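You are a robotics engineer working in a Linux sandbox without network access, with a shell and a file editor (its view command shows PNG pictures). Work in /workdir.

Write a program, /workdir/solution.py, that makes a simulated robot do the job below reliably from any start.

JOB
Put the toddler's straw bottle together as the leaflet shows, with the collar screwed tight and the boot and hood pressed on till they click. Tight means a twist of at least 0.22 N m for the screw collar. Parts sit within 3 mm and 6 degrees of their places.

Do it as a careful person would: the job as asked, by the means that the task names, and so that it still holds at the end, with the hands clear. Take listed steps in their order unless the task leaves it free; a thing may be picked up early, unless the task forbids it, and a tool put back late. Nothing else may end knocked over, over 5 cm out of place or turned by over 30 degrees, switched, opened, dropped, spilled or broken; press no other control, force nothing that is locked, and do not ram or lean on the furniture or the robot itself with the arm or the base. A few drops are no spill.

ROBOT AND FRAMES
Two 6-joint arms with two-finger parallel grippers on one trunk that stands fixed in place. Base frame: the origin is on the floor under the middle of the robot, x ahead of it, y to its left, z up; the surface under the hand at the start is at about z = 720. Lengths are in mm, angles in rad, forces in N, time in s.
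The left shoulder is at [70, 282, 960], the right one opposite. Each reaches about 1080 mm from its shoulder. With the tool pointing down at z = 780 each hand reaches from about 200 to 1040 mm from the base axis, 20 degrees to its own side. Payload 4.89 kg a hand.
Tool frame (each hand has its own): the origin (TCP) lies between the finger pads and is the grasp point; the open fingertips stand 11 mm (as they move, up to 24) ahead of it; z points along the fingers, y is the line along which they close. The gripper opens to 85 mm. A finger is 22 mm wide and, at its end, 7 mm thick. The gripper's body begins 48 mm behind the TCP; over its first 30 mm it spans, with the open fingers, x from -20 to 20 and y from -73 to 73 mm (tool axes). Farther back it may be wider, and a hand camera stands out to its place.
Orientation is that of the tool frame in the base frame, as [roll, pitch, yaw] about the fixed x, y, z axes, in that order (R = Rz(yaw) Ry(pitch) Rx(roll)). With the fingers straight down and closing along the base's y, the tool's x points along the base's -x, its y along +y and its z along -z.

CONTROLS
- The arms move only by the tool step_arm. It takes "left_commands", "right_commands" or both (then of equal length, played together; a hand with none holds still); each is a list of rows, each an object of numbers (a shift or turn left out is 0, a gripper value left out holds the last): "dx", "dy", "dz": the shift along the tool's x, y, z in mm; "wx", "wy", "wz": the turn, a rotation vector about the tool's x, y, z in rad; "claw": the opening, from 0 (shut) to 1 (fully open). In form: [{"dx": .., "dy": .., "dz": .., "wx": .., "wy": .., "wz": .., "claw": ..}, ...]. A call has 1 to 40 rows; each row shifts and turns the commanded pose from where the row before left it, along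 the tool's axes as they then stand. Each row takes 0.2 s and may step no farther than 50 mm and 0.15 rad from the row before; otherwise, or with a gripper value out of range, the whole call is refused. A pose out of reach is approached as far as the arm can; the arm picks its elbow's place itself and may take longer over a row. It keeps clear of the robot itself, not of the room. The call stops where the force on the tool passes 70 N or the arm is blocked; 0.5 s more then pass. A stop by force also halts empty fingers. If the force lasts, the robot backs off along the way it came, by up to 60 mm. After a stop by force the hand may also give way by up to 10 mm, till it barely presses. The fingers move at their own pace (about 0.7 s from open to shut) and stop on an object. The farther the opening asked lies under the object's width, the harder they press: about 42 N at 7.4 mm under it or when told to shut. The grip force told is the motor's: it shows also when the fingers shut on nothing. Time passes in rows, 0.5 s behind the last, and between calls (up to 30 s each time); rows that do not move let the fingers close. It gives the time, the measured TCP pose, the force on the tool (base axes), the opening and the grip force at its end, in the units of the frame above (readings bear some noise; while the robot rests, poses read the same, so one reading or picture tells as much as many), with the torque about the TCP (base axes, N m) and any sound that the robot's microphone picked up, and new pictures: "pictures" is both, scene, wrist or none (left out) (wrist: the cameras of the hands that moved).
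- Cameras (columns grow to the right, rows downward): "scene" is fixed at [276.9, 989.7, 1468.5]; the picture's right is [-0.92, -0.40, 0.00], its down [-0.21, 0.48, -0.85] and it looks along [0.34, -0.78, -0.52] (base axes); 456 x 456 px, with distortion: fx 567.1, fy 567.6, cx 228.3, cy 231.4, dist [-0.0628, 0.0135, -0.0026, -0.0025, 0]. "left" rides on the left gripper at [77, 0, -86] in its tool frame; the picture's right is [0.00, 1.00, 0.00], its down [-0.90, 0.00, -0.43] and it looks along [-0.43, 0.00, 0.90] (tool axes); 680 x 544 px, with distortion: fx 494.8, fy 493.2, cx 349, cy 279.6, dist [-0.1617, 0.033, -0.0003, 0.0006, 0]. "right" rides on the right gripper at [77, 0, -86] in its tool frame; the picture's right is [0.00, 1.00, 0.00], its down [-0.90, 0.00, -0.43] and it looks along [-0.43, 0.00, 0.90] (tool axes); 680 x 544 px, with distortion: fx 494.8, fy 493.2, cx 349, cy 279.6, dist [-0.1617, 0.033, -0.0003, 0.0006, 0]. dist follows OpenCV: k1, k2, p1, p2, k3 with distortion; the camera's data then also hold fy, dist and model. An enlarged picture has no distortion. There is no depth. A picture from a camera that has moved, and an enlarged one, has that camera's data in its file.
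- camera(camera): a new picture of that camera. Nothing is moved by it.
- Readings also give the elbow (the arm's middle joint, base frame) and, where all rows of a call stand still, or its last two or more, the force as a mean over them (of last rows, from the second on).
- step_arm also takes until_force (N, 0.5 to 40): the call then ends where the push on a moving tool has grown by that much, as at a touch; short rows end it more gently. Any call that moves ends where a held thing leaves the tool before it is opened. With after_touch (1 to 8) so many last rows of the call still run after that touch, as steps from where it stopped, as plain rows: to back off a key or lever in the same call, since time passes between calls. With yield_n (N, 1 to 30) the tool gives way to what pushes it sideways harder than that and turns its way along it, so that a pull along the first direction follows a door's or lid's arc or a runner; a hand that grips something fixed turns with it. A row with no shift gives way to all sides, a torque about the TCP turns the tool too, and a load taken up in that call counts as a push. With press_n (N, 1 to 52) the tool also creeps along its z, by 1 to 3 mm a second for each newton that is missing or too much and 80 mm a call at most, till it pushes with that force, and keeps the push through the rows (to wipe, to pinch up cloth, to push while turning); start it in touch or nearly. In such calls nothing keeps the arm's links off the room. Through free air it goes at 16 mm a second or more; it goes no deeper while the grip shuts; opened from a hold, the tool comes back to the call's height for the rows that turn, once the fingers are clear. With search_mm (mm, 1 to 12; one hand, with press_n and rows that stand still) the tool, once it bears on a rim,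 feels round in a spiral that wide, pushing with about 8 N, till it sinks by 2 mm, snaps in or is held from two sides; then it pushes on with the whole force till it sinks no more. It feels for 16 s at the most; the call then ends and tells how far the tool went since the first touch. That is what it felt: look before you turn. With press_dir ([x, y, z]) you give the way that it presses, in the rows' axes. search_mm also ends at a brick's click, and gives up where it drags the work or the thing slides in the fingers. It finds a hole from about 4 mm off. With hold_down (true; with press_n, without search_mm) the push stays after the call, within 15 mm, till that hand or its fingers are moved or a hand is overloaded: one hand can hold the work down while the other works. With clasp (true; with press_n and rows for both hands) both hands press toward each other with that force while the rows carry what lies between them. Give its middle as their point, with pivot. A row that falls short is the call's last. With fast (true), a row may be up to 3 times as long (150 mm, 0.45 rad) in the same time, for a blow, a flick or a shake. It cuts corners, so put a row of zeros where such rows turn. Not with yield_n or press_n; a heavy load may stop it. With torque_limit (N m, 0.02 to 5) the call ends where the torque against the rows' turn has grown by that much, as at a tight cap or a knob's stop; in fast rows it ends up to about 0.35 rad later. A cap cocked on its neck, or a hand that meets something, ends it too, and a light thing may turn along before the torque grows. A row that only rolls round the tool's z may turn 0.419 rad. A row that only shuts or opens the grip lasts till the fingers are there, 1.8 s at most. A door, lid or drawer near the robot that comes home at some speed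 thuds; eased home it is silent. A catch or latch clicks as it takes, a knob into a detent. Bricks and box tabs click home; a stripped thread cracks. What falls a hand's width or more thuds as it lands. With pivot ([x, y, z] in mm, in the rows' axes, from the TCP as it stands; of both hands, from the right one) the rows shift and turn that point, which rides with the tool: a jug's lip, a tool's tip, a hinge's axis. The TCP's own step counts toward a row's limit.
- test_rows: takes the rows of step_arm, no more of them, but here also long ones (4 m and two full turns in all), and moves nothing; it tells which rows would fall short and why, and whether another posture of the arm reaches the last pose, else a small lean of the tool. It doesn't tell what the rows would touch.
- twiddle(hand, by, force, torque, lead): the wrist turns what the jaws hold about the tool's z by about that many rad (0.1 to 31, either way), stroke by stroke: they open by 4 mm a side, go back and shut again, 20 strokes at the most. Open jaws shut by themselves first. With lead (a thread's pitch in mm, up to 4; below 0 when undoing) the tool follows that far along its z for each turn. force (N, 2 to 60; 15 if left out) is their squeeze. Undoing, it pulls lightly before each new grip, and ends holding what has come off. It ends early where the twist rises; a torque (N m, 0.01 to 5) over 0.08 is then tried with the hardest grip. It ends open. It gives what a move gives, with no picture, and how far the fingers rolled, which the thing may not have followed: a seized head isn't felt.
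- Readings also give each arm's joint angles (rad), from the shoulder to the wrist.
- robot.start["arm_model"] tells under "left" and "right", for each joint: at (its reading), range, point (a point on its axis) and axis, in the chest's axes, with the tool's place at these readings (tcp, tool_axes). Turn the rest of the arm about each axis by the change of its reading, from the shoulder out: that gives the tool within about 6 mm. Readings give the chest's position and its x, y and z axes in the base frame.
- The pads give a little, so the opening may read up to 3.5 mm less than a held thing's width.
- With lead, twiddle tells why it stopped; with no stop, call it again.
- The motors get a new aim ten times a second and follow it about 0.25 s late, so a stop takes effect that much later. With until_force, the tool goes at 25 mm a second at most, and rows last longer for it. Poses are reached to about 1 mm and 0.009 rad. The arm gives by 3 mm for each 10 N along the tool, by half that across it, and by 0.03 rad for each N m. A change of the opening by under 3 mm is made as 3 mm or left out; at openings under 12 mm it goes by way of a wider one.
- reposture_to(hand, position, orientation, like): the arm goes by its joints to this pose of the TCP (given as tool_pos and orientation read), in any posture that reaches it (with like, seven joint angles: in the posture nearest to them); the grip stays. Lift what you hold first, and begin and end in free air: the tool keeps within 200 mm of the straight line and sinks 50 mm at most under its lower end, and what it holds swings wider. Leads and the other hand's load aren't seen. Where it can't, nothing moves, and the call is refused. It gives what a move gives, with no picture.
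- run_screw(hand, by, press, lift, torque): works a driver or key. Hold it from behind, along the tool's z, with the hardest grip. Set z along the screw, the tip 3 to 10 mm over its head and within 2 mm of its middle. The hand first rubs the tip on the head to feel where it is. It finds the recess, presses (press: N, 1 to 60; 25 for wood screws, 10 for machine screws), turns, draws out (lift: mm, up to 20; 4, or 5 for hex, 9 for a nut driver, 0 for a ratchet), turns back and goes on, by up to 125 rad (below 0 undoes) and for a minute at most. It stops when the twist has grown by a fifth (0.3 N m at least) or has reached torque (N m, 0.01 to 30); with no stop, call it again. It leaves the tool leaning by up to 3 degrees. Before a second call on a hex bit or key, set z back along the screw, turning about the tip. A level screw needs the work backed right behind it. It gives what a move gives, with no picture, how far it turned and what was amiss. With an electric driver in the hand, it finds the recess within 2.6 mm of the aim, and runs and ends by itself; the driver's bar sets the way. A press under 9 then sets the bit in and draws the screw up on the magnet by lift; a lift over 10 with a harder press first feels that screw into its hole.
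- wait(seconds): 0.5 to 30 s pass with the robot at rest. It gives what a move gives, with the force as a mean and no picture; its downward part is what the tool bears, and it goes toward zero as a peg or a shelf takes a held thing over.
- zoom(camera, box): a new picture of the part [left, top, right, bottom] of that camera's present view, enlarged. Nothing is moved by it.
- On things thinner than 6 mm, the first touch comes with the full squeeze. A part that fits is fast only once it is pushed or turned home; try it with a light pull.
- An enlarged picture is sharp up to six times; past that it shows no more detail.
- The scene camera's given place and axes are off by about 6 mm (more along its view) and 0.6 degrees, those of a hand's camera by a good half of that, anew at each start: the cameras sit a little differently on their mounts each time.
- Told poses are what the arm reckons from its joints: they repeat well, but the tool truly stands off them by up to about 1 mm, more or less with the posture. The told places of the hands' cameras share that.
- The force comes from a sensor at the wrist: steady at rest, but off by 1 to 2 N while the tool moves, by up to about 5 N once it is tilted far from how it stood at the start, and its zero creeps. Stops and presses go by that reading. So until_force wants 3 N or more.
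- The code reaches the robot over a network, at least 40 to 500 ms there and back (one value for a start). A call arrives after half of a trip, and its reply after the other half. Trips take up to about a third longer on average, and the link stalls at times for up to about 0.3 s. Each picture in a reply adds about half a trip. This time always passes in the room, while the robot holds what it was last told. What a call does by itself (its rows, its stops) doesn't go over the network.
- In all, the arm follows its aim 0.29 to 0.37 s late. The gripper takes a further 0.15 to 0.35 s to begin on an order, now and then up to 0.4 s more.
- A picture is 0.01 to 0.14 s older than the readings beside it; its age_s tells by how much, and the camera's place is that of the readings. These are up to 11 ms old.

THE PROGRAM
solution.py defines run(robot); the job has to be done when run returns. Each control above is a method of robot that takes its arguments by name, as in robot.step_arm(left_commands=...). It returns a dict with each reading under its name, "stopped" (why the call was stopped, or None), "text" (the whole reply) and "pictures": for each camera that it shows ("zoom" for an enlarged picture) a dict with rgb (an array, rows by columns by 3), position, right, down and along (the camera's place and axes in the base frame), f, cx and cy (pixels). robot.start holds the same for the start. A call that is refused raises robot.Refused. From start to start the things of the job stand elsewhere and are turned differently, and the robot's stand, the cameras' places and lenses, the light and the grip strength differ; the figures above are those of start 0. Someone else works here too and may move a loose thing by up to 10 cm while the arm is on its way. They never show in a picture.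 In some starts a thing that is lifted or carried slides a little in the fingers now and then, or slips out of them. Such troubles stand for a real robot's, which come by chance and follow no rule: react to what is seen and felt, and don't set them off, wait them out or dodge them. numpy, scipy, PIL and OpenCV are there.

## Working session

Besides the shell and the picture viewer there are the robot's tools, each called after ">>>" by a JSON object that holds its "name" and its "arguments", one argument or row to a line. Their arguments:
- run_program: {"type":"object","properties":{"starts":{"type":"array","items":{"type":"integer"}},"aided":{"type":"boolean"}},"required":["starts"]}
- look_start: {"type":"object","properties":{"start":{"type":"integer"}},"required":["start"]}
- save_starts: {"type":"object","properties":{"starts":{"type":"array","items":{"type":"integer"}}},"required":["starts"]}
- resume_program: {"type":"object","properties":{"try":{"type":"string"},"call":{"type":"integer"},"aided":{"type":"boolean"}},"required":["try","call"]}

Start 0 reads:
time_s: 0.0
left_tool_pos: [650.0, 328.0, 1059.7]
left_orientation: [3.141, 0.0, -3.142]
left_ft_force: [0.0, 0.0, 0.0]
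left_moment: [0.0, 0.0, 0.0]
left_gripper_width: 85.3
left_gripper_force: 0.0
left_joint angles: [-0.072, 0.229, 0.0, 1.527, 1.756, 1.571, -0.072]
left_elbow: [157.0, 420.0, 1373.9]
right_tool_pos: [539.4, -152.6, 979.8]
right_orientation: [-3.141, 0.001, -3.141]
right_ft_force: [0.0, 0.0, 0.0]
right_moment: [0.0, 0.0, 0.0]
right_gripper_width: 85.3
right_gripper_force: 0.0
right_joint angles: [0.262, 0.173, 0.0, 1.81, 1.983, 1.573, 0.262]
right_elbow: [128.9, -394.0, 1379.1]
chest position: [0.1, -0.0, 960.1]
chest axes: [[1.0, 0.0, 0.0], [0.0, 1.0, 0.0], [0.0, 0.0, 1.0]]
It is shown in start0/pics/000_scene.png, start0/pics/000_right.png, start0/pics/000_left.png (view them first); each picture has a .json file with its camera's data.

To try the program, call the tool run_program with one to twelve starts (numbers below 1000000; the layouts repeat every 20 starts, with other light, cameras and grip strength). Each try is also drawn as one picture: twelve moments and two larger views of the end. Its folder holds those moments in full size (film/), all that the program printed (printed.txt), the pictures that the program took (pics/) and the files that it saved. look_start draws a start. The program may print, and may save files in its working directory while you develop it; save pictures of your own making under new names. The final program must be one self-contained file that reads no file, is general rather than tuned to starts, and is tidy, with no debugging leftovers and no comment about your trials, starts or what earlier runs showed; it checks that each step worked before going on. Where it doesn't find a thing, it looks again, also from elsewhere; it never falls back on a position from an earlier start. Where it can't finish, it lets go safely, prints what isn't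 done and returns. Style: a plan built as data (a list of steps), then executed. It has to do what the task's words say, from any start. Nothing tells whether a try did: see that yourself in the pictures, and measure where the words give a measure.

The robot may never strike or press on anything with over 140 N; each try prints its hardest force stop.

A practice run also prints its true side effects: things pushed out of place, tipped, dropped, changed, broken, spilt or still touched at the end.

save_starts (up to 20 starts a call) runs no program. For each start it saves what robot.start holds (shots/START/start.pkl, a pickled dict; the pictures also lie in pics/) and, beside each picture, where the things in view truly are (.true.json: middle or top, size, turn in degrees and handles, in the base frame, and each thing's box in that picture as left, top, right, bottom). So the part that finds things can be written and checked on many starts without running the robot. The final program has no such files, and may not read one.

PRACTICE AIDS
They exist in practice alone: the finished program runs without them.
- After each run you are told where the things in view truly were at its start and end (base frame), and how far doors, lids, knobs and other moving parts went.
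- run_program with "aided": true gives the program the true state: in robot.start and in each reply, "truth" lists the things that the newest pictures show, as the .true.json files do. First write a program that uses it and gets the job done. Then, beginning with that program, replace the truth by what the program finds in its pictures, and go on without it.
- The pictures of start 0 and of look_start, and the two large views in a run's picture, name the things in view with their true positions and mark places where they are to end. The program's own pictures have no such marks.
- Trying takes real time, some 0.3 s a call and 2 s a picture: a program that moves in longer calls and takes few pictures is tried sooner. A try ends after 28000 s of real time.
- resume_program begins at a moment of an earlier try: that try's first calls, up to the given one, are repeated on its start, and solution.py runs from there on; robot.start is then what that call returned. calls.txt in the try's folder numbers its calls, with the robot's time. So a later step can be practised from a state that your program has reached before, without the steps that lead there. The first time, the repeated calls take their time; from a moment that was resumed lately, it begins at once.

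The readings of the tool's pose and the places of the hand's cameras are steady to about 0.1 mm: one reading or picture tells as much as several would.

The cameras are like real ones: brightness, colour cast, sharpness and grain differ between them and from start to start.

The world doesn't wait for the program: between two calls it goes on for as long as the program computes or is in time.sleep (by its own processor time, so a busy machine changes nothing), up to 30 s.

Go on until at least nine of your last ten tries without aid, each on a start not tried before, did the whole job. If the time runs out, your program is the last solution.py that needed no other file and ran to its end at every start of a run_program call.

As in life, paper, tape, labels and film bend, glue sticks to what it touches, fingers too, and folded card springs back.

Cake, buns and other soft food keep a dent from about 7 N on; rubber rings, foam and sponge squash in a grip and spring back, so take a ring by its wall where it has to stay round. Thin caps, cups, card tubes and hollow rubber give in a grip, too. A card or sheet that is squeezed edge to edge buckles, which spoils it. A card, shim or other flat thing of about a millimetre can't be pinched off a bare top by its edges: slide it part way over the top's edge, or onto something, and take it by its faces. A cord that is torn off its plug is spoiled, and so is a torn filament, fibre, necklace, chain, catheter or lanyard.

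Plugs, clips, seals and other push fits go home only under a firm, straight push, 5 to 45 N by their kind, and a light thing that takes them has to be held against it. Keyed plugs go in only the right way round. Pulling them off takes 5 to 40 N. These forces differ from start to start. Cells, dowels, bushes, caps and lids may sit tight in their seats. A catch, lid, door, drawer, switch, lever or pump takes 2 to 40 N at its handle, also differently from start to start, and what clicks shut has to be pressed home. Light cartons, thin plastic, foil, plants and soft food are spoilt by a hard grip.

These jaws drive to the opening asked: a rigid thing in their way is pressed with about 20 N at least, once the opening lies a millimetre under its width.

```bash
cd /workdir; ls -laR . | head -60; cat start0/pics/*.json; nproc; free -g; python3 -c "import cv2, scipy, numpy; print(cv2.__version__, scipy.__version__, numpy.__version__)"
```

```text
.:
total 16
drwxr-xr-x  4 agent agent 4096 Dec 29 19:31 .
drwxr-xr-x 22 root  root  4096 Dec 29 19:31 ..
drwxr-xr-x  2 agent agent 4096 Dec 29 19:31 pics
drwxr-xr-x  3 agent agent 4096 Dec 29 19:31 start0

./pics:
total 8
drwxr-xr-x 2 agent agent 4096 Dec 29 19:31 .
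drwxr-xr-x 4 agent agent 4096 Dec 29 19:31 ..

./start0:
total 12
drwxr-xr-x 3 agent agent 4096 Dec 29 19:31 .
drwxr-xr-x 4 agent agent 4096 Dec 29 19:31 ..
drwxr-xr-x 2 agent agent 4096 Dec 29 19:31 pics

./start0/pics:
total 1032
drwxr-xr-x 2 agent agent   4096 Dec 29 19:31 .
drwxr-xr-x 3 agent agent   4096 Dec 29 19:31 ..
-rw-r--r-- 1 agent agent    272 Jan  1  1970 000_left.json
-rw-r--r-- 1 agent agent 368224 Jan  1  1970 000_left.png
-rw-r--r-- 1 agent agent    273 Jan  1  1970 000_right.json
-rw-r--r-- 1 agent agent 390752 Jan  1  1970 000_right.png
-rw-r--r-- 1 agent agent    277 Jan  1  1970 000_scene.json
-rw-r--r-- 1 agent agent 271781 Jan  1  1970 000_scene.png
{"position": [572.6, 328.8, 1144.9], "right": [-0.0011, 1.0, -0.0016], "down": [0.9021, 0.0016, 0.4316], "along": [0.4316, -0.001, -0.9021], "f": 494.8, "cx": 349.0, "cy": 279.6, "fy": 493.2, "dist": [-0.1617, 0.033, -0.0003, 0.0006, 0], "model": "radial", "age_s": 0.113}{"position": [464.3, -152.9, 1066.3], "right": [-0.0015, 1.0, -0.0013], "down": [0.9016, 0.002, 0.4326], "along": [0.4326, -0.0006, -0.9016], "f": 494.8, "cx": 349.0, "cy": 279.6, "fy": 493.2, "dist": [-0.1617, 0.033, -0.0003, 0.0006, 0], "model": "radial", "age_s": 0.088}{"position": [276.9, 989.7, 1468.5], "right": [-0.9168, -0.3992, 0.0], "down": [-0.2071, 0.4757, -0.8549], "along": [0.3413, -0.7838, -0.5188], "f": 567.1, "cx": 228.3, "cy": 231.4, "fy": 567.6, "dist": [-0.0628, 0.0135, -0.0026, -0.0025, 0], "model": "radial", "age_s": 0.101}2
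               total        used        free      shared  buff/cache   available
Mem:               3           0           3           0           0           3
Swap:              0           0           0
4.12.0 1.16.1 2.3.5
```

View /workdir/start0/pics/000_scene.png

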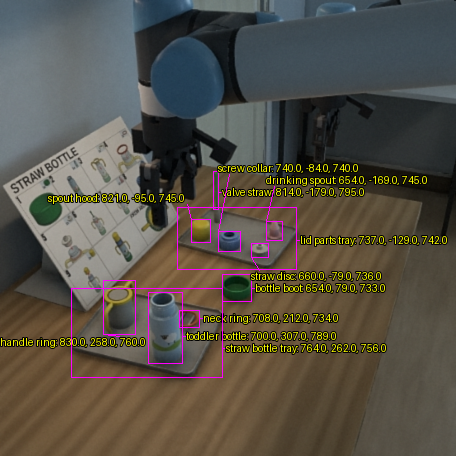

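View /workdir/start0/pics/000_right.png

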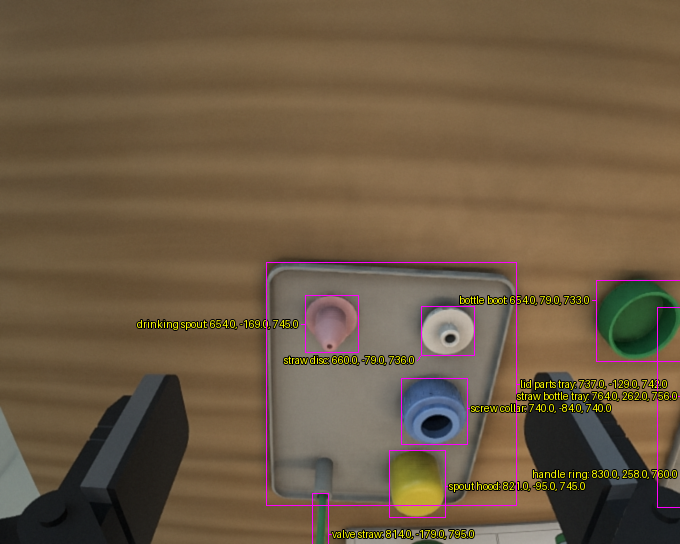

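View /workdir/start0/pics/000_left.png

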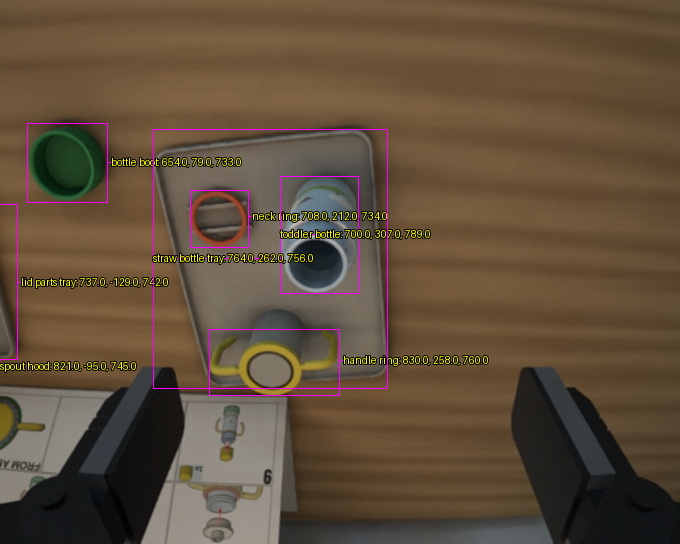

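>>> {"name": "save_starts", "arguments": {
  "starts": [0,1,2,3,4,5,6,7,8,9,10,11,12,13,14,15,16,17,18,19]
}}

```text
shots/0: start.pkl, pics/000_scene.true.json, pics/000_right.true.json, pics/000_left.true.json
shots/1: start.pkl, pics/000_scene.true.json, pics/000_right.true.json, pics/000_left.true.json
shots/2: start.pkl, pics/000_scene.true.json, pics/000_right.true.json, pics/000_left.true.json
shots/3: start.pkl, pics/000_scene.true.json, pics/000_right.true.json, pics/000_left.true.json
shots/4: start.pkl, pics/000_scene.true.json, pics/000_right.true.json, pics/000_left.true.json
shots/5: start.pkl, pics/000_scene.true.json, pics/000_right.true.json, pics/000_left.true.json
shots/6: start.pkl, pics/000_scene.true.json, pics/000_right.true.json, pics/000_left.true.json
shots/7: start.pkl, pics/000_scene.true.json, pics/000_right.true.json, pics/000_left.true.json
shots/8: start.pkl, pics/000_scene.true.json, pics/000_right.true.json, pics/000_left.true.json
shots/9: start.pkl, pics/000_scene.true.json, pics/000_right.true.json, pics/000_left.true.json
shots/10: start.pkl, pics/000_scene.true.json, pics/000_right.true.json, pics/000_left.true.json
shots/11: start.pkl, pics/000_scene.true.json, pics/000_right.true.json, pics/000_left.true.json
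shots/12: start.pkl, pics/000_scene.true.json, pics/000_right.true.json, pics/000_left.true.json
shots/13: start.pkl, pics/000_scene.true.json, pics/000_right.true.json, pics/000_left.true.json
shots/14: start.pkl, pics/000_scene.true.json, pics/000_right.true.json, pics/000_left.true.json
shots/15: start.pkl, pics/000_scene.true.json, pics/000_right.true.json, pics/000_left.true.json
shots/16: start.pkl, pics/000_scene.true.json, pics/000_right.true.json, pics/000_left.true.json
shots/17: start.pkl, pics/000_scene.true.json, pics/000_right.true.json, pics/000_left.true.json
shots/18: start.pkl, pics/000_scene.true.json, pics/000_right.true.json, pics/000_left.true.json
shots/19: start.pkl, pics/000_scene.true.json, pics/000_right.true.json, pics/000_left.true.json
```

```bash
cd /workdir; ls shots shots/0 shots/0/pics; cat shots/0/pics/*scene.true.json; python3 -c "
import pickle
d=pickle.load(open('shots/0/start.pkl','rb'))
for k,v in d.items():
    if k=='pictures':
        for c,p in v.items(): print(c,{a:(b if a!='rgb' else b.shape) for a,b in p.items()})
    else: print(k,':',v)
"
```

```text
shots:
0
1
10
11
12
13
14
15
16
17
18
19
2
3
4
5
6
7
8
9

shots/0:
pics
start.pkl

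shots/0/pics:
000_left.json
000_left.png
000_left.true.json
000_right.json
000_right.png
000_right.true.json
000_scene.json
000_scene.png
000_scene.true.json
{"time_s": 0.0, "things": [{"name": "bottle boot", "centre": [654.0, 79.0, 733.0], "size": [62.0, 62.0, 26.0], "yaw": 163.0, "tilt": 0, "foot_top_z": [720.0, 746.0], "box": [222, 274, 251, 301]}, {"name": "handle ring", "centre": [830.0, 258.0, 760.0], "size": [121.0, 55.0, 64.0], "yaw": -85.0, "tilt": 0, "foot_top_z": [728.0, 792.0], "box": [103, 280, 135, 334]}, {"name": "neck ring", "centre": [708.0, 212.0, 734.0], "size": [51.0, 51.0, 4.0], "yaw": 5.0, "tilt": 0, "foot_top_z": [732.0, 736.0], "box": [179, 310, 199, 327]}, {"name": "straw disc", "centre": [660.0, -79.0, 736.0], "size": [41.0, 41.0, 25.0], "yaw": -4.0, "tilt": 0, "foot_top_z": [724.0, 749.0], "box": [251, 243, 268, 257]}, {"name": "valve straw", "centre": [814.0, -179.0, 795.0], "size": [12.0, 12.0, 142.0], "yaw": -4.0, "tilt": 0, "foot_top_z": [724.0, 866.0], "box": [213, 171, 218, 209]}, {"name": "drinking spout", "centre": [654.0, -169.0, 745.0], "size": [41.0, 41.0, 42.0], "yaw": -4.0, "tilt": 0, "foot_top_z": [724.0, 766.0], "box": [266, 221, 282, 240]}, {"name": "toddler bottle", "centre": [700.0, 307.0, 789.0], "size": [54.0, 54.0, 130.0], "yaw": -85.0, "tilt": 0, "foot_top_z": [724.0, 854.0], "box": [148, 292, 182, 363]}, {"name": "screw collar", "centre": [740.0, -84.0, 740.0], "size": [52.0, 52.0, 32.0], "yaw": -4.0, "tilt": 0, "foot_top_z": [724.0, 756.0], "box": [218, 231, 240, 251]}, {"name": "spout hood", "centre": [821.0, -95.0, 745.0], "size": [47.0, 47.0, 43.0], "yaw": -4.0, "tilt": 0, "foot_top_z": [724.0, 767.0], "box": [191, 219, 210, 242]}, {"name": "lid parts tray", "centre": [737.0, -129.0, 742.0], "size": [190.0, 250.0, 44.0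], "yaw": -94.0, "tilt": 0, "foot_top_z": [720.0, 764.0], "box": [177, 207, 296, 269]}, {"name": "straw bottle tray", "centre": [764.0, 262.0, 756.0], "size": [190.0, 250.0, 72.0], "yaw": -85.0, "tilt": 0, "foot_top_z": [720.0, 792.0], "box": [71, 288, 222, 377]}]}stopped : None
text : time_s: 0.0
left_tool_pos: [650.0, 328.0, 1059.7]
left_orientation: [3.141, 0.0, -3.142]
left_ft_force: [0.0, 0.0, 0.0]
left_moment: [0.0, 0.0, 0.0]
left_gripper_width: 85.3
left_gripper_force: 0.0
left_joint angles: [-0.072, 0.229, 0.0, 1.527, 1.756, 1.571, -0.072]
left_elbow: [157.0, 420.0, 1373.9]
right_tool_pos: [539.4, -152.6, 979.8]
right_orientation: [-3.141, 0.001, -3.141]
right_ft_force: [0.0, 0.0, 0.0]
right_moment: [0.0, 0.0, 0.0]
right_gripper_width: 85.3
right_gripper_force: 0.0
right_joint angles: [0.262, 0.173, 0.0, 1.81, 1.983, 1.573, 0.262]
right_elbow: [128.9, -394.0, 1379.1]
chest position: [0.1, -0.0, 960.1]
chest axes: [[1.0, 0.0, 0.0], [0.0, 1.0, 0.0], [0.0, 0.0, 1.0]]
time_s : 0.0
left_tool_pos : [650.0, 328.0, 1059.7]
left_orientation : [3.141, 0.0, -3.142]
left_ft_force : [0.0, 0.0, 0.0]
left_moment : [0.0, 0.0, 0.0]
left_gripper_width : 85.3
left_gripper_force : 0.0
left_joint angles : [-0.072, 0.229, 0.0, 1.527, 1.756, 1.571, -0.072]
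left_elbow : [157.0, 420.0, 1373.9]
right_tool_pos : [539.4, -152.6, 979.8]
right_orientation : [-3.141, 0.001, -3.141]
right_ft_force : [0.0, 0.0, 0.0]
right_moment : [0.0, 0.0, 0.0]
right_gripper_width : 85.3
right_gripper_force : 0.0
right_joint angles : [0.262, 0.173, 0.0, 1.81, 1.983, 1.573, 0.262]
right_elbow : [128.9, -394.0, 1379.1]
chest position : [0.1, -0.0, 960.1]
chest axes : [[1.0, 0.0, 0.0], [0.0, 1.0, 0.0], [0.0, 0.0, 1.0]]
scene {'position': array([ 276.9,  989.7, 1468.5]), 'right': array([-0.9168, -0.3992,  0.    ]), 'down': array([-0.2071,  0.4757, -0.8549]), 'along': array([ 0.3413, -0.7838, -0.5188]), 'f': 567.1, 'cx': 228.3, 'cy': 231.4, 'fy': 567.6, 'dist': array([-0.0628,  0.0135, -0.0026, -0.0025,  0.    ]), 'model': 'radial', 'age_s': 0.101, 'rgb': (456, 456, 3)}
right {'position': array([ 464.3, -152.9, 1066.3]), 'right': array([-0.0015,  1.    , -0.0013]), 'down': array([0.9016, 0.002 , 0.4326]), 'along': array([ 4.326e-01, -6.000e-04, -9.016e-01]), 'f': 494.8, 'cx': 349.0, 'cy': 279.6, 'fy': 493.2, 'dist': array([-0.1617,  0.033 , -0.0003,  0.0006,  0.    ]), 'model': 'radial', 'age_s': 0.088, 'rgb': (544, 680, 3)}
left {'position': array([ 572.6,  328.8, 1144.9]), 'right': array([-0.0011,  1.    , -0.0016]), 'down': array([0.9021, 0.0016, 0.4316]), 'along': array([ 0.4316, -0.001 , -0.9021]), 'f': 494.8, 'cx': 349.0, 'cy': 279.6, 'fy': 493.2, 'dist': array([-0.1617,  0.033 , -0.0003,  0.0006,  0.    ]), 'model': 'radial', 'age_s': 0.113, 'rgb': (544, 680, 3)}
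arm_model : {'left': {'at': [-0.07226, 0.22951, 0.0, 1.52664, 1.75598, 1.56992, -0.07208], 'range': [[-2.96706, 2.96706], [-1.65806, 1.95477], [0.0, 0.0], [0.03491, 2.86234], [-1.15192, 4.76475], [-2.96706, 2.96706], [-3.05433, 3.05433]], 'point': [[60.0, 420.0, 0.0], [70.0, 282.4, 0.0], [70.0, 282.4, 0.0], [156.9, 420.0, 413.9], [541.2, 447.8, 341.7], [550.4, 321.1, 341.7], [650.1, 328.2, 241.7]], 'axis': [[0.0, 0.0, -1.0], [-0.0721, 0.9974, 0.0], [0.0, 0.0, 0.0], [-0.0721, 0.9974, 0.0], [0.0721, -0.9974, 0.0], [0.9974, 0.0721, -0.0001], [0.0, 0.0009, 1.0]], 'slides': [False, False, False, False, False, False, False], 'tcp': [650.1, 328.1, 99.6], 'tool_axes': [[-1.0, -0.0002, 0.0], [-0.0002, 1.0, -0.0009], [0.0, -0.0009, -1.0]]}, 'right': {'at': [0.26232, 0.17244, 0.0, 1.81026, 1.98339, 1.57184, 0.2618], 'range': [[-2.96706, 2.96706], [-1.65806, 1.95477], [0.0, 0.0], [0.03491, 2.86234], [-1.15192, 4.76475], [-2.96706, 2.96706], [-3.05433, 3.05433]], 'point': [[60.0, -420.0, 0.0], [24.2, -286.7, 0.0], [24.2, -286.7, 0.0], [128.6, -394.3, 418.7], [475.5, -301.2, 261.8], [442.6, -178.5, 261.8], [539.3, -152.6, 161.9]], 'axis': [[0.0, 0.0, 1.0], [-0.2594, 0.9658, 0.0], [0.0, 0.0, 0.0], [-0.2594, 0.9658, 0.0], [0.2594, -0.9658, 0.0], [-0.9658, -0.2594, -0.0008], [0.0011, -0.0007, -1.0]], 'slides': [False, False, False, False, False, False, False], 'tcp': [539.4, -152.7, 19.8], 'tool_axes': [[-1.0, -0.0006, -0.0011], [-0.0006, 1.0, -0.0007], [0.0011, -0.0007, -1.0]]}}
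```

```bash
cd /workdir; python3 -c "
import json,glob
for s in range(20):
    th={}
    for c in ['scene','left','right']:
        for t in json.load(open(f'shots/{s}/pics/000_{c}.true.json'))['things']: th[t['name']]=t
    import pickle
    d=pickle.load(open(f'shots/{s}/start.pkl','rb'))
    print('---',s,d['left_tool_pos'],d['right_tool_pos'],d['left_orientation'],d['right_orientation'], d['chest position'])
    for n,t in sorted(th.items()): print('  ',n,t['centre'],t['size'],t['yaw'],t['foot_top_z'])
"
python3 -c "
from PIL import Image
import numpy as np
for c,n in [('scene',5),('left',4),('right',4)]:
    ims=[Image.open(f'/workdir/shots/{s}/pics/000_{c}.png') for s in range(20)]
    w,h=ims[0].size
    if c!='scene':
        w,h=w*2//3,h*2//3
        ims=[i.resize((w,h)) for i in ims]
    M=Image.new('RGB',(w*n,h*(20//n)))
    for i,im in enumerate(ims): M.paste(im,((i%n)*w,(i//n)*h))
    M.save(f'/workdir/pics/all_{c}.png')
"
```

```text
--- 0 [650.0, 328.0, 1059.7] [539.4, -152.6, 979.8] [3.141, 0.0, -3.142] [-3.141, 0.001, -3.141] [0.1, -0.0, 960.1]
   bottle boot [654.0, 79.0, 733.0] [62.0, 62.0, 26.0] 163.0 [720.0, 746.0]
   drinking spout [654.0, -169.0, 745.0] [41.0, 41.0, 42.0] -4.0 [724.0, 766.0]
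   handle ring [830.0, 258.0, 760.0] [121.0, 55.0, 64.0] -85.0 [728.0, 792.0]
   lid parts tray [737.0, -129.0, 742.0] [190.0, 250.0, 44.0] -94.0 [720.0, 764.0]
   neck ring [708.0, 212.0, 734.0] [51.0, 51.0, 4.0] 5.0 [732.0, 736.0]
   screw collar [740.0, -84.0, 740.0] [52.0, 52.0, 32.0] -4.0 [724.0, 756.0]
   spout hood [821.0, -95.0, 745.0] [47.0, 47.0, 43.0] -4.0 [724.0, 767.0]
   straw bottle tray [764.0, 262.0, 756.0] [190.0, 250.0, 72.0] -85.0 [720.0, 792.0]
   straw disc [660.0, -79.0, 736.0] [41.0, 41.0, 25.0] -4.0 [724.0, 749.0]
   toddler bottle [700.0, 307.0, 789.0] [54.0, 54.0, 130.0] -85.0 [724.0, 854.0]
   valve straw [814.0, -179.0, 795.0] [12.0, 12.0, 142.0] -4.0 [724.0, 866.0]
--- 1 [527.4, 190.0, 1074.8] [687.5, -305.2, 1011.2] [-3.142, 0.0, -3.141] [-3.141, 0.0, -3.141] [0.1, 0.1, 959.9]
   bottle boot [679.0, 22.0, 733.0] [62.0, 62.0, 26.0] -142.0 [720.0, 746.0]
   drinking spout [673.0, -244.0, 745.0] [41.0, 41.0, 42.0] 3.0 [724.0, 766.0]
   handle ring [829.0, 206.0, 760.0] [121.0, 55.0, 64.0] -85.0 [728.0, 792.0]
   lid parts tray [750.0, -196.0, 742.0] [190.0, 250.0, 44.0] -87.0 [720.0, 764.0]
   neck ring [708.0, 161.0, 734.0] [51.0, 51.0, 4.0] 5.0 [732.0, 736.0]
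   screw collar [748.0, -151.0, 740.0] [52.0, 52.0, 32.0] 3.0 [724.0, 756.0]
   spout hood [830.0, -152.0, 745.0] [47.0, 47.0, 43.0] 3.0 [724.0, 767.0]
   straw bottle tray [764.0, 211.0, 756.0] [190.0, 250.0, 72.0] -85.0 [720.0, 792.0]
   straw disc [668.0, -155.0, 736.0] [41.0, 41.0, 25.0] 3.0 [724.0, 749.0]
   toddler bottle [700.0, 256.0, 789.0] [54.0, 54.0, 130.0] -85.0 [724.0, 854.0]
   valve straw [833.0, -237.0, 795.0] [12.0, 12.0, 142.0] 3.0 [724.0, 866.0]
--- 2 [687.1, 357.0, 993.0] [592.6, -294.5, 975.3] [3.14, -0.002, 3.14] [3.142, 0.001, 3.141] [0.1, 0.0, 960.0]
   bottle boot [658.0, 25.0, 733.0] [62.0, 62.0, 26.0] -5.0 [720.0, 746.0]
   drinking spout [654.0, -256.0, 745.0] [41.0, 41.0, 42.0] -1.0 [724.0, 766.0]
   handle ring [805.0, 219.0, 760.0] [121.0, 55.0, 64.0] -83.0 [728.0, 792.0]
   lid parts tray [734.0, -212.0, 742.0] [190.0, 250.0, 44.0] -91.0 [720.0, 764.0]
   neck ring [685.0, 169.0, 734.0] [51.0, 51.0, 4.0] 7.0 [732.0, 736.0]
   screw collar [735.0, -167.0, 740.0] [52.0, 52.0, 32.0] -1.0 [724.0, 756.0]
   spout hood [817.0, -173.0, 745.0] [47.0, 47.0, 43.0] -1.0 [724.0, 767.0]
   straw bottle tray [739.0, 221.0, 756.0] [190.0, 250.0, 72.0] -83.0 [720.0, 792.0]
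   straw disc [655.0, -166.0, 736.0] [41.0, 41.0, 25.0] -1.0 [724.0, 749.0]
   toddler bottle [673.0, 263.0, 789.0] [54.0, 54.0, 130.0] -83.0 [724.0, 854.0]
   valve straw [814.0, -258.0, 795.0] [12.0, 12.0, 142.0] -1.0 [724.0, 866.0]
--- 3 [662.1, 328.5, 1031.8] [603.7, -203.6, 972.4] [-3.141, 0.0, 3.142] [-3.142, 0.0, -3.141] [-0.0, 0.0, 960.1]
   bottle boot [696.0, 2.0, 733.0] [62.0, 62.0, 26.0] -52.0 [720.0, 746.0]
   drinking spout [632.0, -208.0, 745.0] [41.0, 41.0, 42.0] -15.0 [724.0, 766.0]
   handle ring [820.0, 204.0, 760.0] [121.0, 55.0, 64.0] -84.0 [728.0, 792.0]
   lid parts tray [721.0, -186.0, 742.0] [190.0, 250.0, 44.0] -105.0 [720.0, 764.0]
   neck ring [700.0, 155.0, 734.0] [51.0, 51.0, 4.0] 6.0 [732.0, 736.0]
   screw collar [733.0, -143.0, 740.0] [52.0, 52.0, 32.0] -15.0 [724.0, 756.0]
   spout hood [811.0, -169.0, 745.0] [47.0, 47.0, 43.0] -15.0 [724.0, 767.0]
   straw bottle tray [755.0, 206.0, 756.0] [190.0, 250.0, 72.0] -84.0 [720.0, 792.0]
   straw disc [656.0, -121.0, 736.0] [41.0, 41.0, 25.0] -15.0 [724.0, 749.0]
   toddler bottle [689.0, 249.0, 789.0] [54.0, 54.0, 130.0] -84.0 [724.0, 854.0]
   valve straw [786.0, -251.0, 795.0] [12.0, 12.0, 142.0] -15.0 [724.0, 866.0]
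--- 4 [642.8, 408.9, 973.6] [533.5, -171.5, 1048.1] [-3.14, 0.002, 3.142] [3.141, 0.0, -3.142] [-0.0, -0.3, 960.1]
   bottle boot [613.0, 139.0, 733.0] [62.0, 62.0, 26.0] -169.0 [720.0, 746.0]
   drinking spout [615.0, -158.0, 745.0] [41.0, 41.0, 42.0] 0.0 [724.0, 766.0]
   handle ring [765.0, 297.0, 760.0] [121.0, 55.0, 64.0] -92.0 [728.0, 792.0]
   lid parts tray [695.0, -113.0, 742.0] [190.0, 250.0, 44.0] -90.0 [720.0, 764.0]
   neck ring [639.0, 266.0, 734.0] [51.0, 51.0, 4.0] -2.0 [732.0, 736.0]
   screw collar [695.0, -68.0, 740.0] [52.0, 52.0, 32.0] 0.0 [724.0, 756.0]
   spout hood [777.0, -74.0, 745.0] [47.0, 47.0, 43.0] 0.0 [724.0, 767.0]
   straw bottle tray [700.0, 309.0, 756.0] [190.0, 250.0, 72.0] -92.0 [720.0, 792.0]
   straw disc [615.0, -68.0, 736.0] [41.0, 41.0, 25.0] 0.0 [724.0, 749.0]
   toddler bottle [642.0, 361.0, 789.0] [54.0, 54.0, 130.0] -92.0 [724.0, 854.0]
   valve straw [775.0, -159.0, 795.0] [12.0, 12.0, 142.0] 0.0 [724.0, 866.0]
--- 5 [566.6, 264.8, 1060.6] [635.0, -273.5, 1036.6] [-3.141, 0.001, -3.141] [3.141, 0.0, -3.142] [-0.1, -0.1, 960.2]
   bottle boot [694.0, 55.0, 733.0] [62.0, 62.0, 26.0] 82.0 [720.0, 746.0]
   drinking spout [713.0, -189.0, 745.0] [41.0, 41.0, 42.0] -3.0 [724.0, 766.0]
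   handle ring [868.0, 248.0, 760.0] [121.0, 55.0, 64.0] -94.0 [728.0, 792.0]
   lid parts tray [795.0, -148.0, 742.0] [190.0, 250.0, 44.0] -93.0 [720.0, 764.0]
   neck ring [741.0, 221.0, 734.0] [51.0, 51.0, 4.0] -4.0 [732.0, 736.0]
   screw collar [797.0, -103.0, 740.0] [52.0, 52.0, 32.0] -3.0 [724.0, 756.0]
   spout hood [879.0, -111.0, 745.0] [47.0, 47.0, 43.0] -3.0 [724.0, 767.0]
   straw bottle tray [804.0, 262.0, 756.0] [190.0, 250.0, 72.0] -94.0 [720.0, 792.0]
   straw disc [717.0, -99.0, 736.0] [41.0, 41.0, 25.0] -3.0 [724.0, 749.0]
   toddler bottle [748.0, 316.0, 789.0] [54.0, 54.0, 130.0] -94.0 [724.0, 854.0]
   valve straw [873.0, -196.0, 795.0] [12.0, 12.0, 142.0] -3.0 [724.0, 866.0]
--- 6 [508.6, 235.6, 1014.9] [637.0, -217.9, 1033.2] [-3.141, 0.0, 3.142] [-3.141, 0.0, 3.142] [-0.1, 0.0, 960.2]
   bottle boot [644.0, 69.0, 733.0] [62.0, 62.0, 26.0] 115.0 [720.0, 746.0]
   drinking spout [665.0, -186.0, 745.0] [41.0, 41.0, 42.0] 0.0 [724.0, 766.0]
   handle ring [802.0, 257.0, 760.0] [121.0, 55.0, 64.0] -86.0 [728.0, 792.0]
   lid parts tray [745.0, -141.0, 742.0] [190.0, 250.0, 44.0] -90.0 [720.0, 764.0]
   neck ring [680.0, 213.0, 734.0] [51.0, 51.0, 4.0] 4.0 [732.0, 736.0]
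   screw collar [745.0, -96.0, 740.0] [52.0, 52.0, 32.0] 0.0 [724.0, 756.0]
   spout hood [827.0, -102.0, 745.0] [47.0, 47.0, 43.0] 0.0 [724.0, 767.0]
   straw bottle tray [736.0, 262.0, 756.0] [190.0, 250.0, 72.0] -86.0 [720.0, 792.0]
   straw disc [665.0, -96.0, 736.0] [41.0, 41.0, 25.0] 0.0 [724.0, 749.0]
   toddler bottle [672.0, 307.0, 789.0] [54.0, 54.0, 130.0] -86.0 [724.0, 854.0]
   valve straw [825.0, -187.0, 795.0] [12.0, 12.0, 142.0] 0.0 [724.0, 866.0]
--- 7 [665.6, 334.1, 1046.8] [548.1, -117.7, 1053.3] [3.141, 0.002, 3.14] [-3.141, 0.002, 3.141] [0.0, 0.0, 960.0]
   bottle boot [730.0, 126.0, 733.0] [62.0, 62.0, 26.0] -113.0 [720.0, 746.0]
   drinking spout [688.0, -135.0, 745.0] [41.0, 41.0, 42.0] -2.0 [724.0, 766.0]
   handle ring [840.0, 312.0, 760.0] [121.0, 55.0, 64.0] -79.0 [728.0, 792.0]
   lid parts tray [770.0, -93.0, 742.0] [190.0, 250.0, 44.0] -92.0 [720.0, 764.0]
   neck ring [724.0, 254.0, 734.0] [51.0, 51.0, 4.0] 11.0 [732.0, 736.0]
   screw collar [771.0, -48.0, 740.0] [52.0, 52.0, 32.0] -2.0 [724.0, 756.0]
   spout hood [853.0, -55.0, 745.0] [47.0, 47.0, 43.0] -2.0 [724.0, 767.0]
   straw bottle tray [774.0, 310.0, 756.0] [190.0, 250.0, 72.0] -79.0 [720.0, 792.0]
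   straw disc [691.0, -45.0, 736.0] [41.0, 41.0, 25.0] -2.0 [724.0, 749.0]
   toddler bottle [706.0, 347.0, 789.0] [54.0, 54.0, 130.0] -79.0 [724.0, 854.0]
   valve straw [848.0, -140.0, 795.0] [12.0, 12.0, 142.0] -2.0 [724.0, 866.0]
--- 8 [704.1, 304.6, 983.1] [658.9, -334.1, 1069.3] [-3.142, 0.0, 3.141] [3.141, -0.002, 3.141] [0.1, 0.1, 960.1]
   bottle boot [740.0, -37.0, 733.0] [62.0, 62.0, 26.0] 74.0 [720.0, 746.0]
   drinking spout [644.0, -243.0, 745.0] [41.0, 41.0, 42.0] 0.0 [724.0, 766.0]
   handle ring [800.0, 179.0, 760.0] [121.0, 55.0, 64.0] -85.0 [728.0, 792.0]
   lid parts tray [724.0, -199.0, 742.0] [190.0, 250.0, 44.0] -90.0 [720.0, 764.0]
   neck ring [679.0, 134.0, 734.0] [51.0, 51.0, 4.0] 5.0 [732.0, 736.0]
   screw collar [724.0, -154.0, 740.0] [52.0, 52.0, 32.0] 0.0 [724.0, 756.0]
   spout hood [806.0, -160.0, 745.0] [47.0, 47.0, 43.0] 0.0 [724.0, 767.0]
   straw bottle leaflet [988.0, 35.0, 853.0] [420.0, 193.0, 265.0] -92.0 [720.0, 985.0]
   straw bottle tray [735.0, 183.0, 756.0] [190.0, 250.0, 72.0] -85.0 [720.0, 792.0]
   straw disc [644.0, -153.0, 736.0] [41.0, 41.0, 25.0] 0.0 [724.0, 749.0]
   toddler bottle [671.0, 228.0, 789.0] [54.0, 54.0, 130.0] -85.0 [724.0, 854.0]
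   valve straw [803.0, -245.0, 795.0] [12.0, 12.0, 142.0] 0.0 [724.0, 866.0]
--- 9 [529.6, 318.3, 1041.8] [530.1, -182.4, 1059.1] [3.14, 0.0, 3.141] [-3.141, 0.0, 3.14] [-0.2, 0.1, 960.0]
   bottle boot [743.0, 102.0, 733.0] [62.0, 62.0, 26.0] 152.0 [720.0, 746.0]
   drinking spout [704.0, -125.0, 745.0] [41.0, 41.0, 42.0] -2.0 [724.0, 766.0]
   handle ring [846.0, 318.0, 760.0] [121.0, 55.0, 64.0] -85.0 [728.0, 792.0]
   lid parts tray [785.0, -82.0, 742.0] [190.0, 250.0, 44.0] -92.0 [720.0, 764.0]
   neck ring [725.0, 272.0, 734.0] [51.0, 51.0, 4.0] 5.0 [732.0, 736.0]
   screw collar [787.0, -37.0, 740.0] [52.0, 52.0, 32.0] -2.0 [724.0, 756.0]
   spout hood [869.0, -45.0, 745.0] [47.0, 47.0, 43.0] -2.0 [724.0, 767.0]
   straw bottle tray [781.0, 322.0, 756.0] [190.0, 250.0, 72.0] -85.0 [720.0, 792.0]
   straw disc [707.0, -35.0, 736.0] [41.0, 41.0, 25.0] -2.0 [724.0, 749.0]
   toddler bottle [717.0, 367.0, 789.0] [54.0, 54.0, 130.0] -85.0 [724.0, 854.0]
   valve straw [864.0, -130.0, 795.0] [12.0, 12.0, 142.0] -2.0 [724.0, 866.0]
--- 10 [536.3, 276.3, 1055.8] [695.5, -280.1, 1015.0] [3.142, -0.002, 3.142] [-3.142, 0.0, -3.142] [0.0, -0.1, 960.0]
   bottle boot [687.0, 3.0, 733.0] [62.0, 62.0, 26.0] 69.0 [720.0, 746.0]
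   drinking spout [649.0, -232.0, 745.0] [41.0, 41.0, 42.0] 1.0 [724.0, 766.0]
   handle ring [801.0, 189.0, 760.0] [121.0, 55.0, 64.0] -86.0 [728.0, 792.0]
   lid parts tray [728.0, -185.0, 742.0] [190.0, 250.0, 44.0] -89.0 [720.0, 764.0]
   neck ring [679.0, 146.0, 734.0] [51.0, 51.0, 4.0] 4.0 [732.0, 736.0]
   screw collar [727.0, -140.0, 740.0] [52.0, 52.0, 32.0] 1.0 [724.0, 756.0]
   spout hood [809.0, -144.0, 745.0] [47.0, 47.0, 43.0] 1.0 [724.0, 767.0]
   straw bottle tray [736.0, 195.0, 756.0] [190.0, 250.0, 72.0] -86.0 [720.0, 792.0]
   straw disc [647.0, -142.0, 736.0] [41.0, 41.0, 25.0] 1.0 [724.0, 749.0]
   toddler bottle [673.0, 241.0, 789.0] [54.0, 54.0, 130.0] -86.0 [724.0, 854.0]
   valve straw [809.0, -229.0, 795.0] [12.0, 12.0, 142.0] 1.0 [724.0, 866.0]
--- 11 [668.3, 289.5, 1066.4] [556.9, -207.5, 1071.8] [3.142, 0.0, 3.142] [3.142, 0.002, 3.14] [-0.0, 0.0, 959.9]
   bottle boot [643.0, -21.0, 733.0] [62.0, 62.0, 26.0] 45.0 [720.0, 746.0]
   drinking spout [668.0, -236.0, 745.0] [41.0, 41.0, 42.0] 0.0 [724.0, 766.0]
   handle ring [822.0, 181.0, 760.0] [121.0, 55.0, 64.0] -85.0 [728.0, 792.0]
   lid parts tray [749.0, -191.0, 742.0] [190.0, 250.0, 44.0] -90.0 [720.0, 764.0]
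   neck ring [701.0, 134.0, 734.0] [51.0, 51.0, 4.0] 5.0 [732.0, 736.0]
   screw collar [749.0, -146.0, 740.0] [52.0, 52.0, 32.0] 0.0 [724.0, 756.0]
   spout hood [831.0, -151.0, 745.0] [47.0, 47.0, 43.0] 0.0 [724.0, 767.0]
   straw bottle tray [756.0, 185.0, 756.0] [190.0, 250.0, 72.0] -85.0 [720.0, 792.0]
   straw disc [669.0, -146.0, 736.0] [41.0, 41.0, 25.0] 0.0 [724.0, 749.0]
   toddler bottle [692.0, 229.0, 789.0] [54.0, 54.0, 130.0] -85.0 [724.0, 854.0]
   valve straw [828.0, -236.0, 795.0] [12.0, 12.0, 142.0] 0.0 [724.0, 866.0]
--- 12 [715.9, 368.4, 1013.7] [685.1, -260.1, 1047.4] [-3.141, 0.0, 3.141] [-3.141, 0.0, 3.142] [0.2, 0.0, 959.8]
   bottle boot [597.0, 79.0, 733.0] [62.0, 62.0, 26.0] 151.0 [720.0, 746.0]
   drinking spout [621.0, -164.0, 745.0] [41.0, 41.0, 42.0] 3.0 [724.0, 766.0]
   handle ring [766.0, 291.0, 760.0] [121.0, 55.0, 64.0] -77.0 [728.0, 792.0]
   lid parts tray [698.0, -115.0, 742.0] [190.0, 250.0, 44.0] -87.0 [720.0, 764.0]
   neck ring [652.0, 228.0, 734.0] [51.0, 51.0, 4.0] 13.0 [732.0, 736.0]
   screw collar [696.0, -70.0, 740.0] [52.0, 52.0, 32.0] 3.0 [724.0, 756.0]
   spout hood [778.0, -71.0, 745.0] [47.0, 47.0, 43.0] 3.0 [724.0, 767.0]
   straw bottle leaflet [960.0, 92.0, 853.0] [420.0, 193.0, 265.0] -90.0 [720.0, 985.0]
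   straw bottle tray [700.0, 286.0, 756.0] [190.0, 250.0, 72.0] -77.0 [720.0, 792.0]
   straw disc [616.0, -75.0, 736.0] [41.0, 41.0, 25.0] 3.0 [724.0, 749.0]
   toddler bottle [631.0, 321.0, 789.0] [54.0, 54.0, 130.0] -77.0 [724.0, 854.0]
   valve straw [781.0, -156.0, 795.0] [12.0, 12.0, 142.0] 3.0 [724.0, 866.0]
--- 13 [619.8, 284.0, 1070.5] [594.2, -330.0, 1016.6] [3.141, 0.002, -3.142] [-3.141, -0.002, 3.14] [0.0, 0.2, 959.7]
   bottle boot [704.0, -21.0, 733.0] [62.0, 62.0, 26.0] 38.0 [720.0, 746.0]
   drinking spout [663.0, -258.0, 745.0] [41.0, 41.0, 42.0] 3.0 [724.0, 766.0]
   handle ring [813.0, 208.0, 760.0] [121.0, 55.0, 64.0] -82.0 [728.0, 792.0]
   lid parts tray [740.0, -208.0, 742.0] [190.0, 250.0, 44.0] -87.0 [720.0, 764.0]
   neck ring [694.0, 157.0, 734.0] [51.0, 51.0, 4.0] 8.0 [732.0, 736.0]
   screw collar [737.0, -164.0, 740.0] [52.0, 52.0, 32.0] 3.0 [724.0, 756.0]
   spout hood [819.0, -164.0, 745.0] [47.0, 47.0, 43.0] 3.0 [724.0, 767.0]
   straw bottle tray [747.0, 209.0, 756.0] [190.0, 250.0, 72.0] -82.0 [720.0, 792.0]
   straw disc [657.0, -168.0, 736.0] [41.0, 41.0, 25.0] 3.0 [724.0, 749.0]
   toddler bottle [681.0, 251.0, 789.0] [54.0, 54.0, 130.0] -82.0 [724.0, 854.0]
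   valve straw [822.0, -249.0, 795.0] [12.0, 12.0, 142.0] 3.0 [724.0, 866.0]
--- 14 [684.8, 275.8, 988.1] [545.5, -243.2, 1067.9] [3.142, 0.0, 3.141] [-3.141, 0.0, 3.141] [0.0, -0.1, 960.0]
   bottle boot [658.0, -21.0, 733.0] [62.0, 62.0, 26.0] -171.0 [720.0, 746.0]
   drinking spout [661.0, -231.0, 745.0] [41.0, 41.0, 42.0] -6.0 [724.0, 766.0]
   handle ring [809.0, 208.0, 760.0] [121.0, 55.0, 64.0] -89.0 [728.0, 792.0]
   lid parts tray [745.0, -194.0, 742.0] [190.0, 250.0, 44.0] -96.0 [720.0, 764.0]
   neck ring [685.0, 171.0, 734.0] [51.0, 51.0, 4.0] 1.0 [732.0, 736.0]
   screw collar [749.0, -149.0, 740.0] [52.0, 52.0, 32.0] -6.0 [724.0, 756.0]
   spout hood [830.0, -162.0, 745.0] [47.0, 47.0, 43.0] -6.0 [724.0, 767.0]
   straw bottle tray [744.0, 217.0, 756.0] [190.0, 250.0, 72.0] -89.0 [720.0, 792.0]
   straw disc [669.0, -141.0, 736.0] [41.0, 41.0, 25.0] -6.0 [724.0, 749.0]
   toddler bottle [683.0, 265.0, 789.0] [54.0, 54.0, 130.0] -89.0 [724.0, 854.0]
   valve straw [820.0, -247.0, 795.0] [12.0, 12.0, 142.0] -6.0 [724.0, 866.0]
--- 15 [678.1, 326.1, 975.2] [647.1, -308.4, 1018.0] [3.142, 0.0, 3.142] [-3.141, 0.0, 3.141] [-0.1, -0.1, 959.9]
   bottle boot [743.0, 33.0, 733.0] [62.0, 62.0, 26.0] 166.0 [720.0, 746.0]
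   drinking spout [711.0, -207.0, 745.0] [41.0, 41.0, 42.0] -2.0 [724.0, 766.0]
   handle ring [879.0, 262.0, 760.0] [121.0, 55.0, 64.0] -85.0 [728.0, 792.0]
   lid parts tray [792.0, -165.0, 742.0] [190.0, 250.0, 44.0] -92.0 [720.0, 764.0]
   neck ring [758.0, 216.0, 734.0] [51.0, 51.0, 4.0] 5.0 [732.0, 736.0]
   screw collar [794.0, -120.0, 740.0] [52.0, 52.0, 32.0] -2.0 [724.0, 756.0]
   spout hood [876.0, -128.0, 745.0] [47.0, 47.0, 43.0] -2.0 [724.0, 767.0]
   straw bottle tray [813.0, 266.0, 756.0] [190.0, 250.0, 72.0] -85.0 [720.0, 792.0]
   straw disc [714.0, -117.0, 736.0] [41.0, 41.0, 25.0] -2.0 [724.0, 749.0]
   toddler bottle [749.0, 311.0, 789.0] [54.0, 54.0, 130.0] -85.0 [724.0, 854.0]
   valve straw [871.0, -213.0, 795.0] [12.0, 12.0, 142.0] -2.0 [724.0, 866.0]
--- 16 [657.1, 240.0, 1015.3] [657.8, -274.8, 1048.2] [-3.142, 0.0, 3.141] [-3.141, 0.0, 3.142] [-0.0, 0.2, 960.0]
   bottle boot [654.0, 14.0, 733.0] [62.0, 62.0, 26.0] 162.0 [720.0, 746.0]
   drinking spout [678.0, -249.0, 745.0] [41.0, 41.0, 42.0] 8.0 [724.0, 766.0]
   handle ring [816.0, 188.0, 760.0] [121.0, 55.0, 64.0] -85.0 [728.0, 792.0]
   lid parts tray [751.0, -193.0, 742.0] [190.0, 250.0, 44.0] -82.0 [720.0, 764.0]
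   neck ring [694.0, 142.0, 734.0] [51.0, 51.0, 4.0] 5.0 [732.0, 736.0]
   screw collar [744.0, -149.0, 740.0] [52.0, 52.0, 32.0] 8.0 [724.0, 756.0]
   spout hood [826.0, -142.0, 745.0] [47.0, 47.0, 43.0] 8.0 [724.0, 767.0]
   straw bottle leaflet [1004.0, 37.0, 853.0] [420.0, 193.0, 265.0] -91.0 [720.0, 985.0]
   straw bottle tray [750.0, 192.0, 756.0] [190.0, 250.0, 72.0] -85.0 [720.0, 792.0]
   straw disc [665.0, -160.0, 736.0] [41.0, 41.0, 25.0] 8.0 [724.0, 749.0]
   toddler bottle [686.0, 237.0, 789.0] [54.0, 54.0, 130.0] -85.0 [724.0, 854.0]
   valve straw [836.0, -227.0, 795.0] [12.0, 12.0, 142.0] 8.0 [724.0, 866.0]
--- 17 [692.8, 368.6, 1023.6] [497.6, -257.2, 1054.8] [-3.141, 0.0, -3.141] [3.141, 0.002, -3.141] [0.0, -0.0, 960.1]
   bottle boot [727.0, 10.0, 733.0] [62.0, 62.0, 26.0] 11.0 [720.0, 746.0]
   drinking spout [640.0, -209.0, 745.0] [41.0, 41.0, 42.0] -9.0 [724.0, 766.0]
   handle ring [835.0, 195.0, 760.0] [121.0, 55.0, 64.0] -89.0 [728.0, 792.0]
   lid parts tray [726.0, -177.0, 742.0] [190.0, 250.0, 44.0] -99.0 [720.0, 764.0]
   neck ring [710.0, 158.0, 734.0] [51.0, 51.0, 4.0] 1.0 [732.0, 736.0]
   screw collar [733.0, -133.0, 740.0] [52.0, 52.0, 32.0] -9.0 [724.0, 756.0]
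   spout hood [814.0, -151.0, 745.0] [47.0, 47.0, 43.0] -9.0 [724.0, 767.0]
   straw bottle tray [770.0, 204.0, 756.0] [190.0, 250.0, 72.0] -89.0 [720.0, 792.0]
   straw disc [654.0, -120.0, 736.0] [41.0, 41.0, 25.0] -9.0 [724.0, 749.0]
   toddler bottle [709.0, 253.0, 789.0] [54.0, 54.0, 130.0] -89.0 [724.0, 854.0]
   valve straw [798.0, -235.0, 795.0] [12.0, 12.0, 142.0] -9.0 [724.0, 866.0]
--- 18 [680.4, 312.0, 998.7] [641.4, -248.0, 984.1] [3.142, 0.0, 3.141] [3.142, 0.0, 3.141] [-0.1, -0.0, 959.9]
   bottle boot [649.0, 68.0, 733.0] [62.0, 62.0, 26.0] -148.0 [720.0, 746.0]
   drinking spout [655.0, -184.0, 745.0] [41.0, 41.0, 42.0] 0.0 [724.0, 766.0]
   handle ring [813.0, 237.0, 760.0] [121.0, 55.0, 64.0] -88.0 [728.0, 792.0]
   lid parts tray [735.0, -138.0, 742.0] [190.0, 250.0, 44.0] -90.0 [720.0, 764.0]
   neck ring [689.0, 197.0, 734.0] [51.0, 51.0, 4.0] 2.0 [732.0, 736.0]
   screw collar [734.0, -93.0, 740.0] [52.0, 52.0, 32.0] 0.0 [724.0, 756.0]
   spout hood [816.0, -97.0, 745.0] [47.0, 47.0, 43.0] 0.0 [724.0, 767.0]
   straw bottle tray [748.0, 245.0, 756.0] [190.0, 250.0, 72.0] -88.0 [720.0, 792.0]
   straw disc [654.0, -94.0, 736.0] [41.0, 41.0, 25.0] 0.0 [724.0, 749.0]
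   toddler bottle [686.0, 292.0, 789.0] [54.0, 54.0, 130.0] -88.0 [724.0, 854.0]
   valve straw [815.0, -182.0, 795.0] [12.0, 12.0, 142.0] 0.0 [724.0, 866.0]
--- 19 [532.5, 368.9, 993.6] [649.1, -227.1, 1074.3] [-3.142, 0.002, -3.142] [-3.14, -0.002, 3.14] [-0.0, -0.0, 960.0]
   bottle boot [607.0, 87.0, 733.0] [62.0, 62.0, 26.0] 34.0 [720.0, 746.0]
   drinking spout [617.0, -153.0, 745.0] [41.0, 41.0, 42.0] 3.0 [724.0, 766.0]
   handle ring [770.0, 279.0, 760.0] [121.0, 55.0, 64.0] -83.0 [728.0, 792.0]
   lid parts tray [694.0, -104.0, 742.0] [190.0, 250.0, 44.0] -87.0 [720.0, 764.0]
   neck ring [651.0, 228.0, 734.0] [51.0, 51.0, 4.0] 7.0 [732.0, 736.0]
   screw collar [692.0, -59.0, 740.0] [52.0, 52.0, 32.0] 3.0 [724.0, 756.0]
   spout hood [774.0, -60.0, 745.0] [47.0, 47.0, 43.0] 3.0 [724.0, 767.0]
   straw bottle tray [704.0, 281.0, 756.0] [190.0, 250.0, 72.0] -83.0 [720.0, 792.0]
   straw disc [612.0, -63.0, 736.0] [41.0, 41.0, 25.0] 3.0 [724.0, 749.0]
   toddler bottle [638.0, 323.0, 789.0] [54.0, 54.0, 130.0] -83.0 [724.0, 854.0]
   valve straw [777.0, -145.0, 795.0] [12.0, 12.0, 142.0] 3.0 [724.0, 866.0]
```

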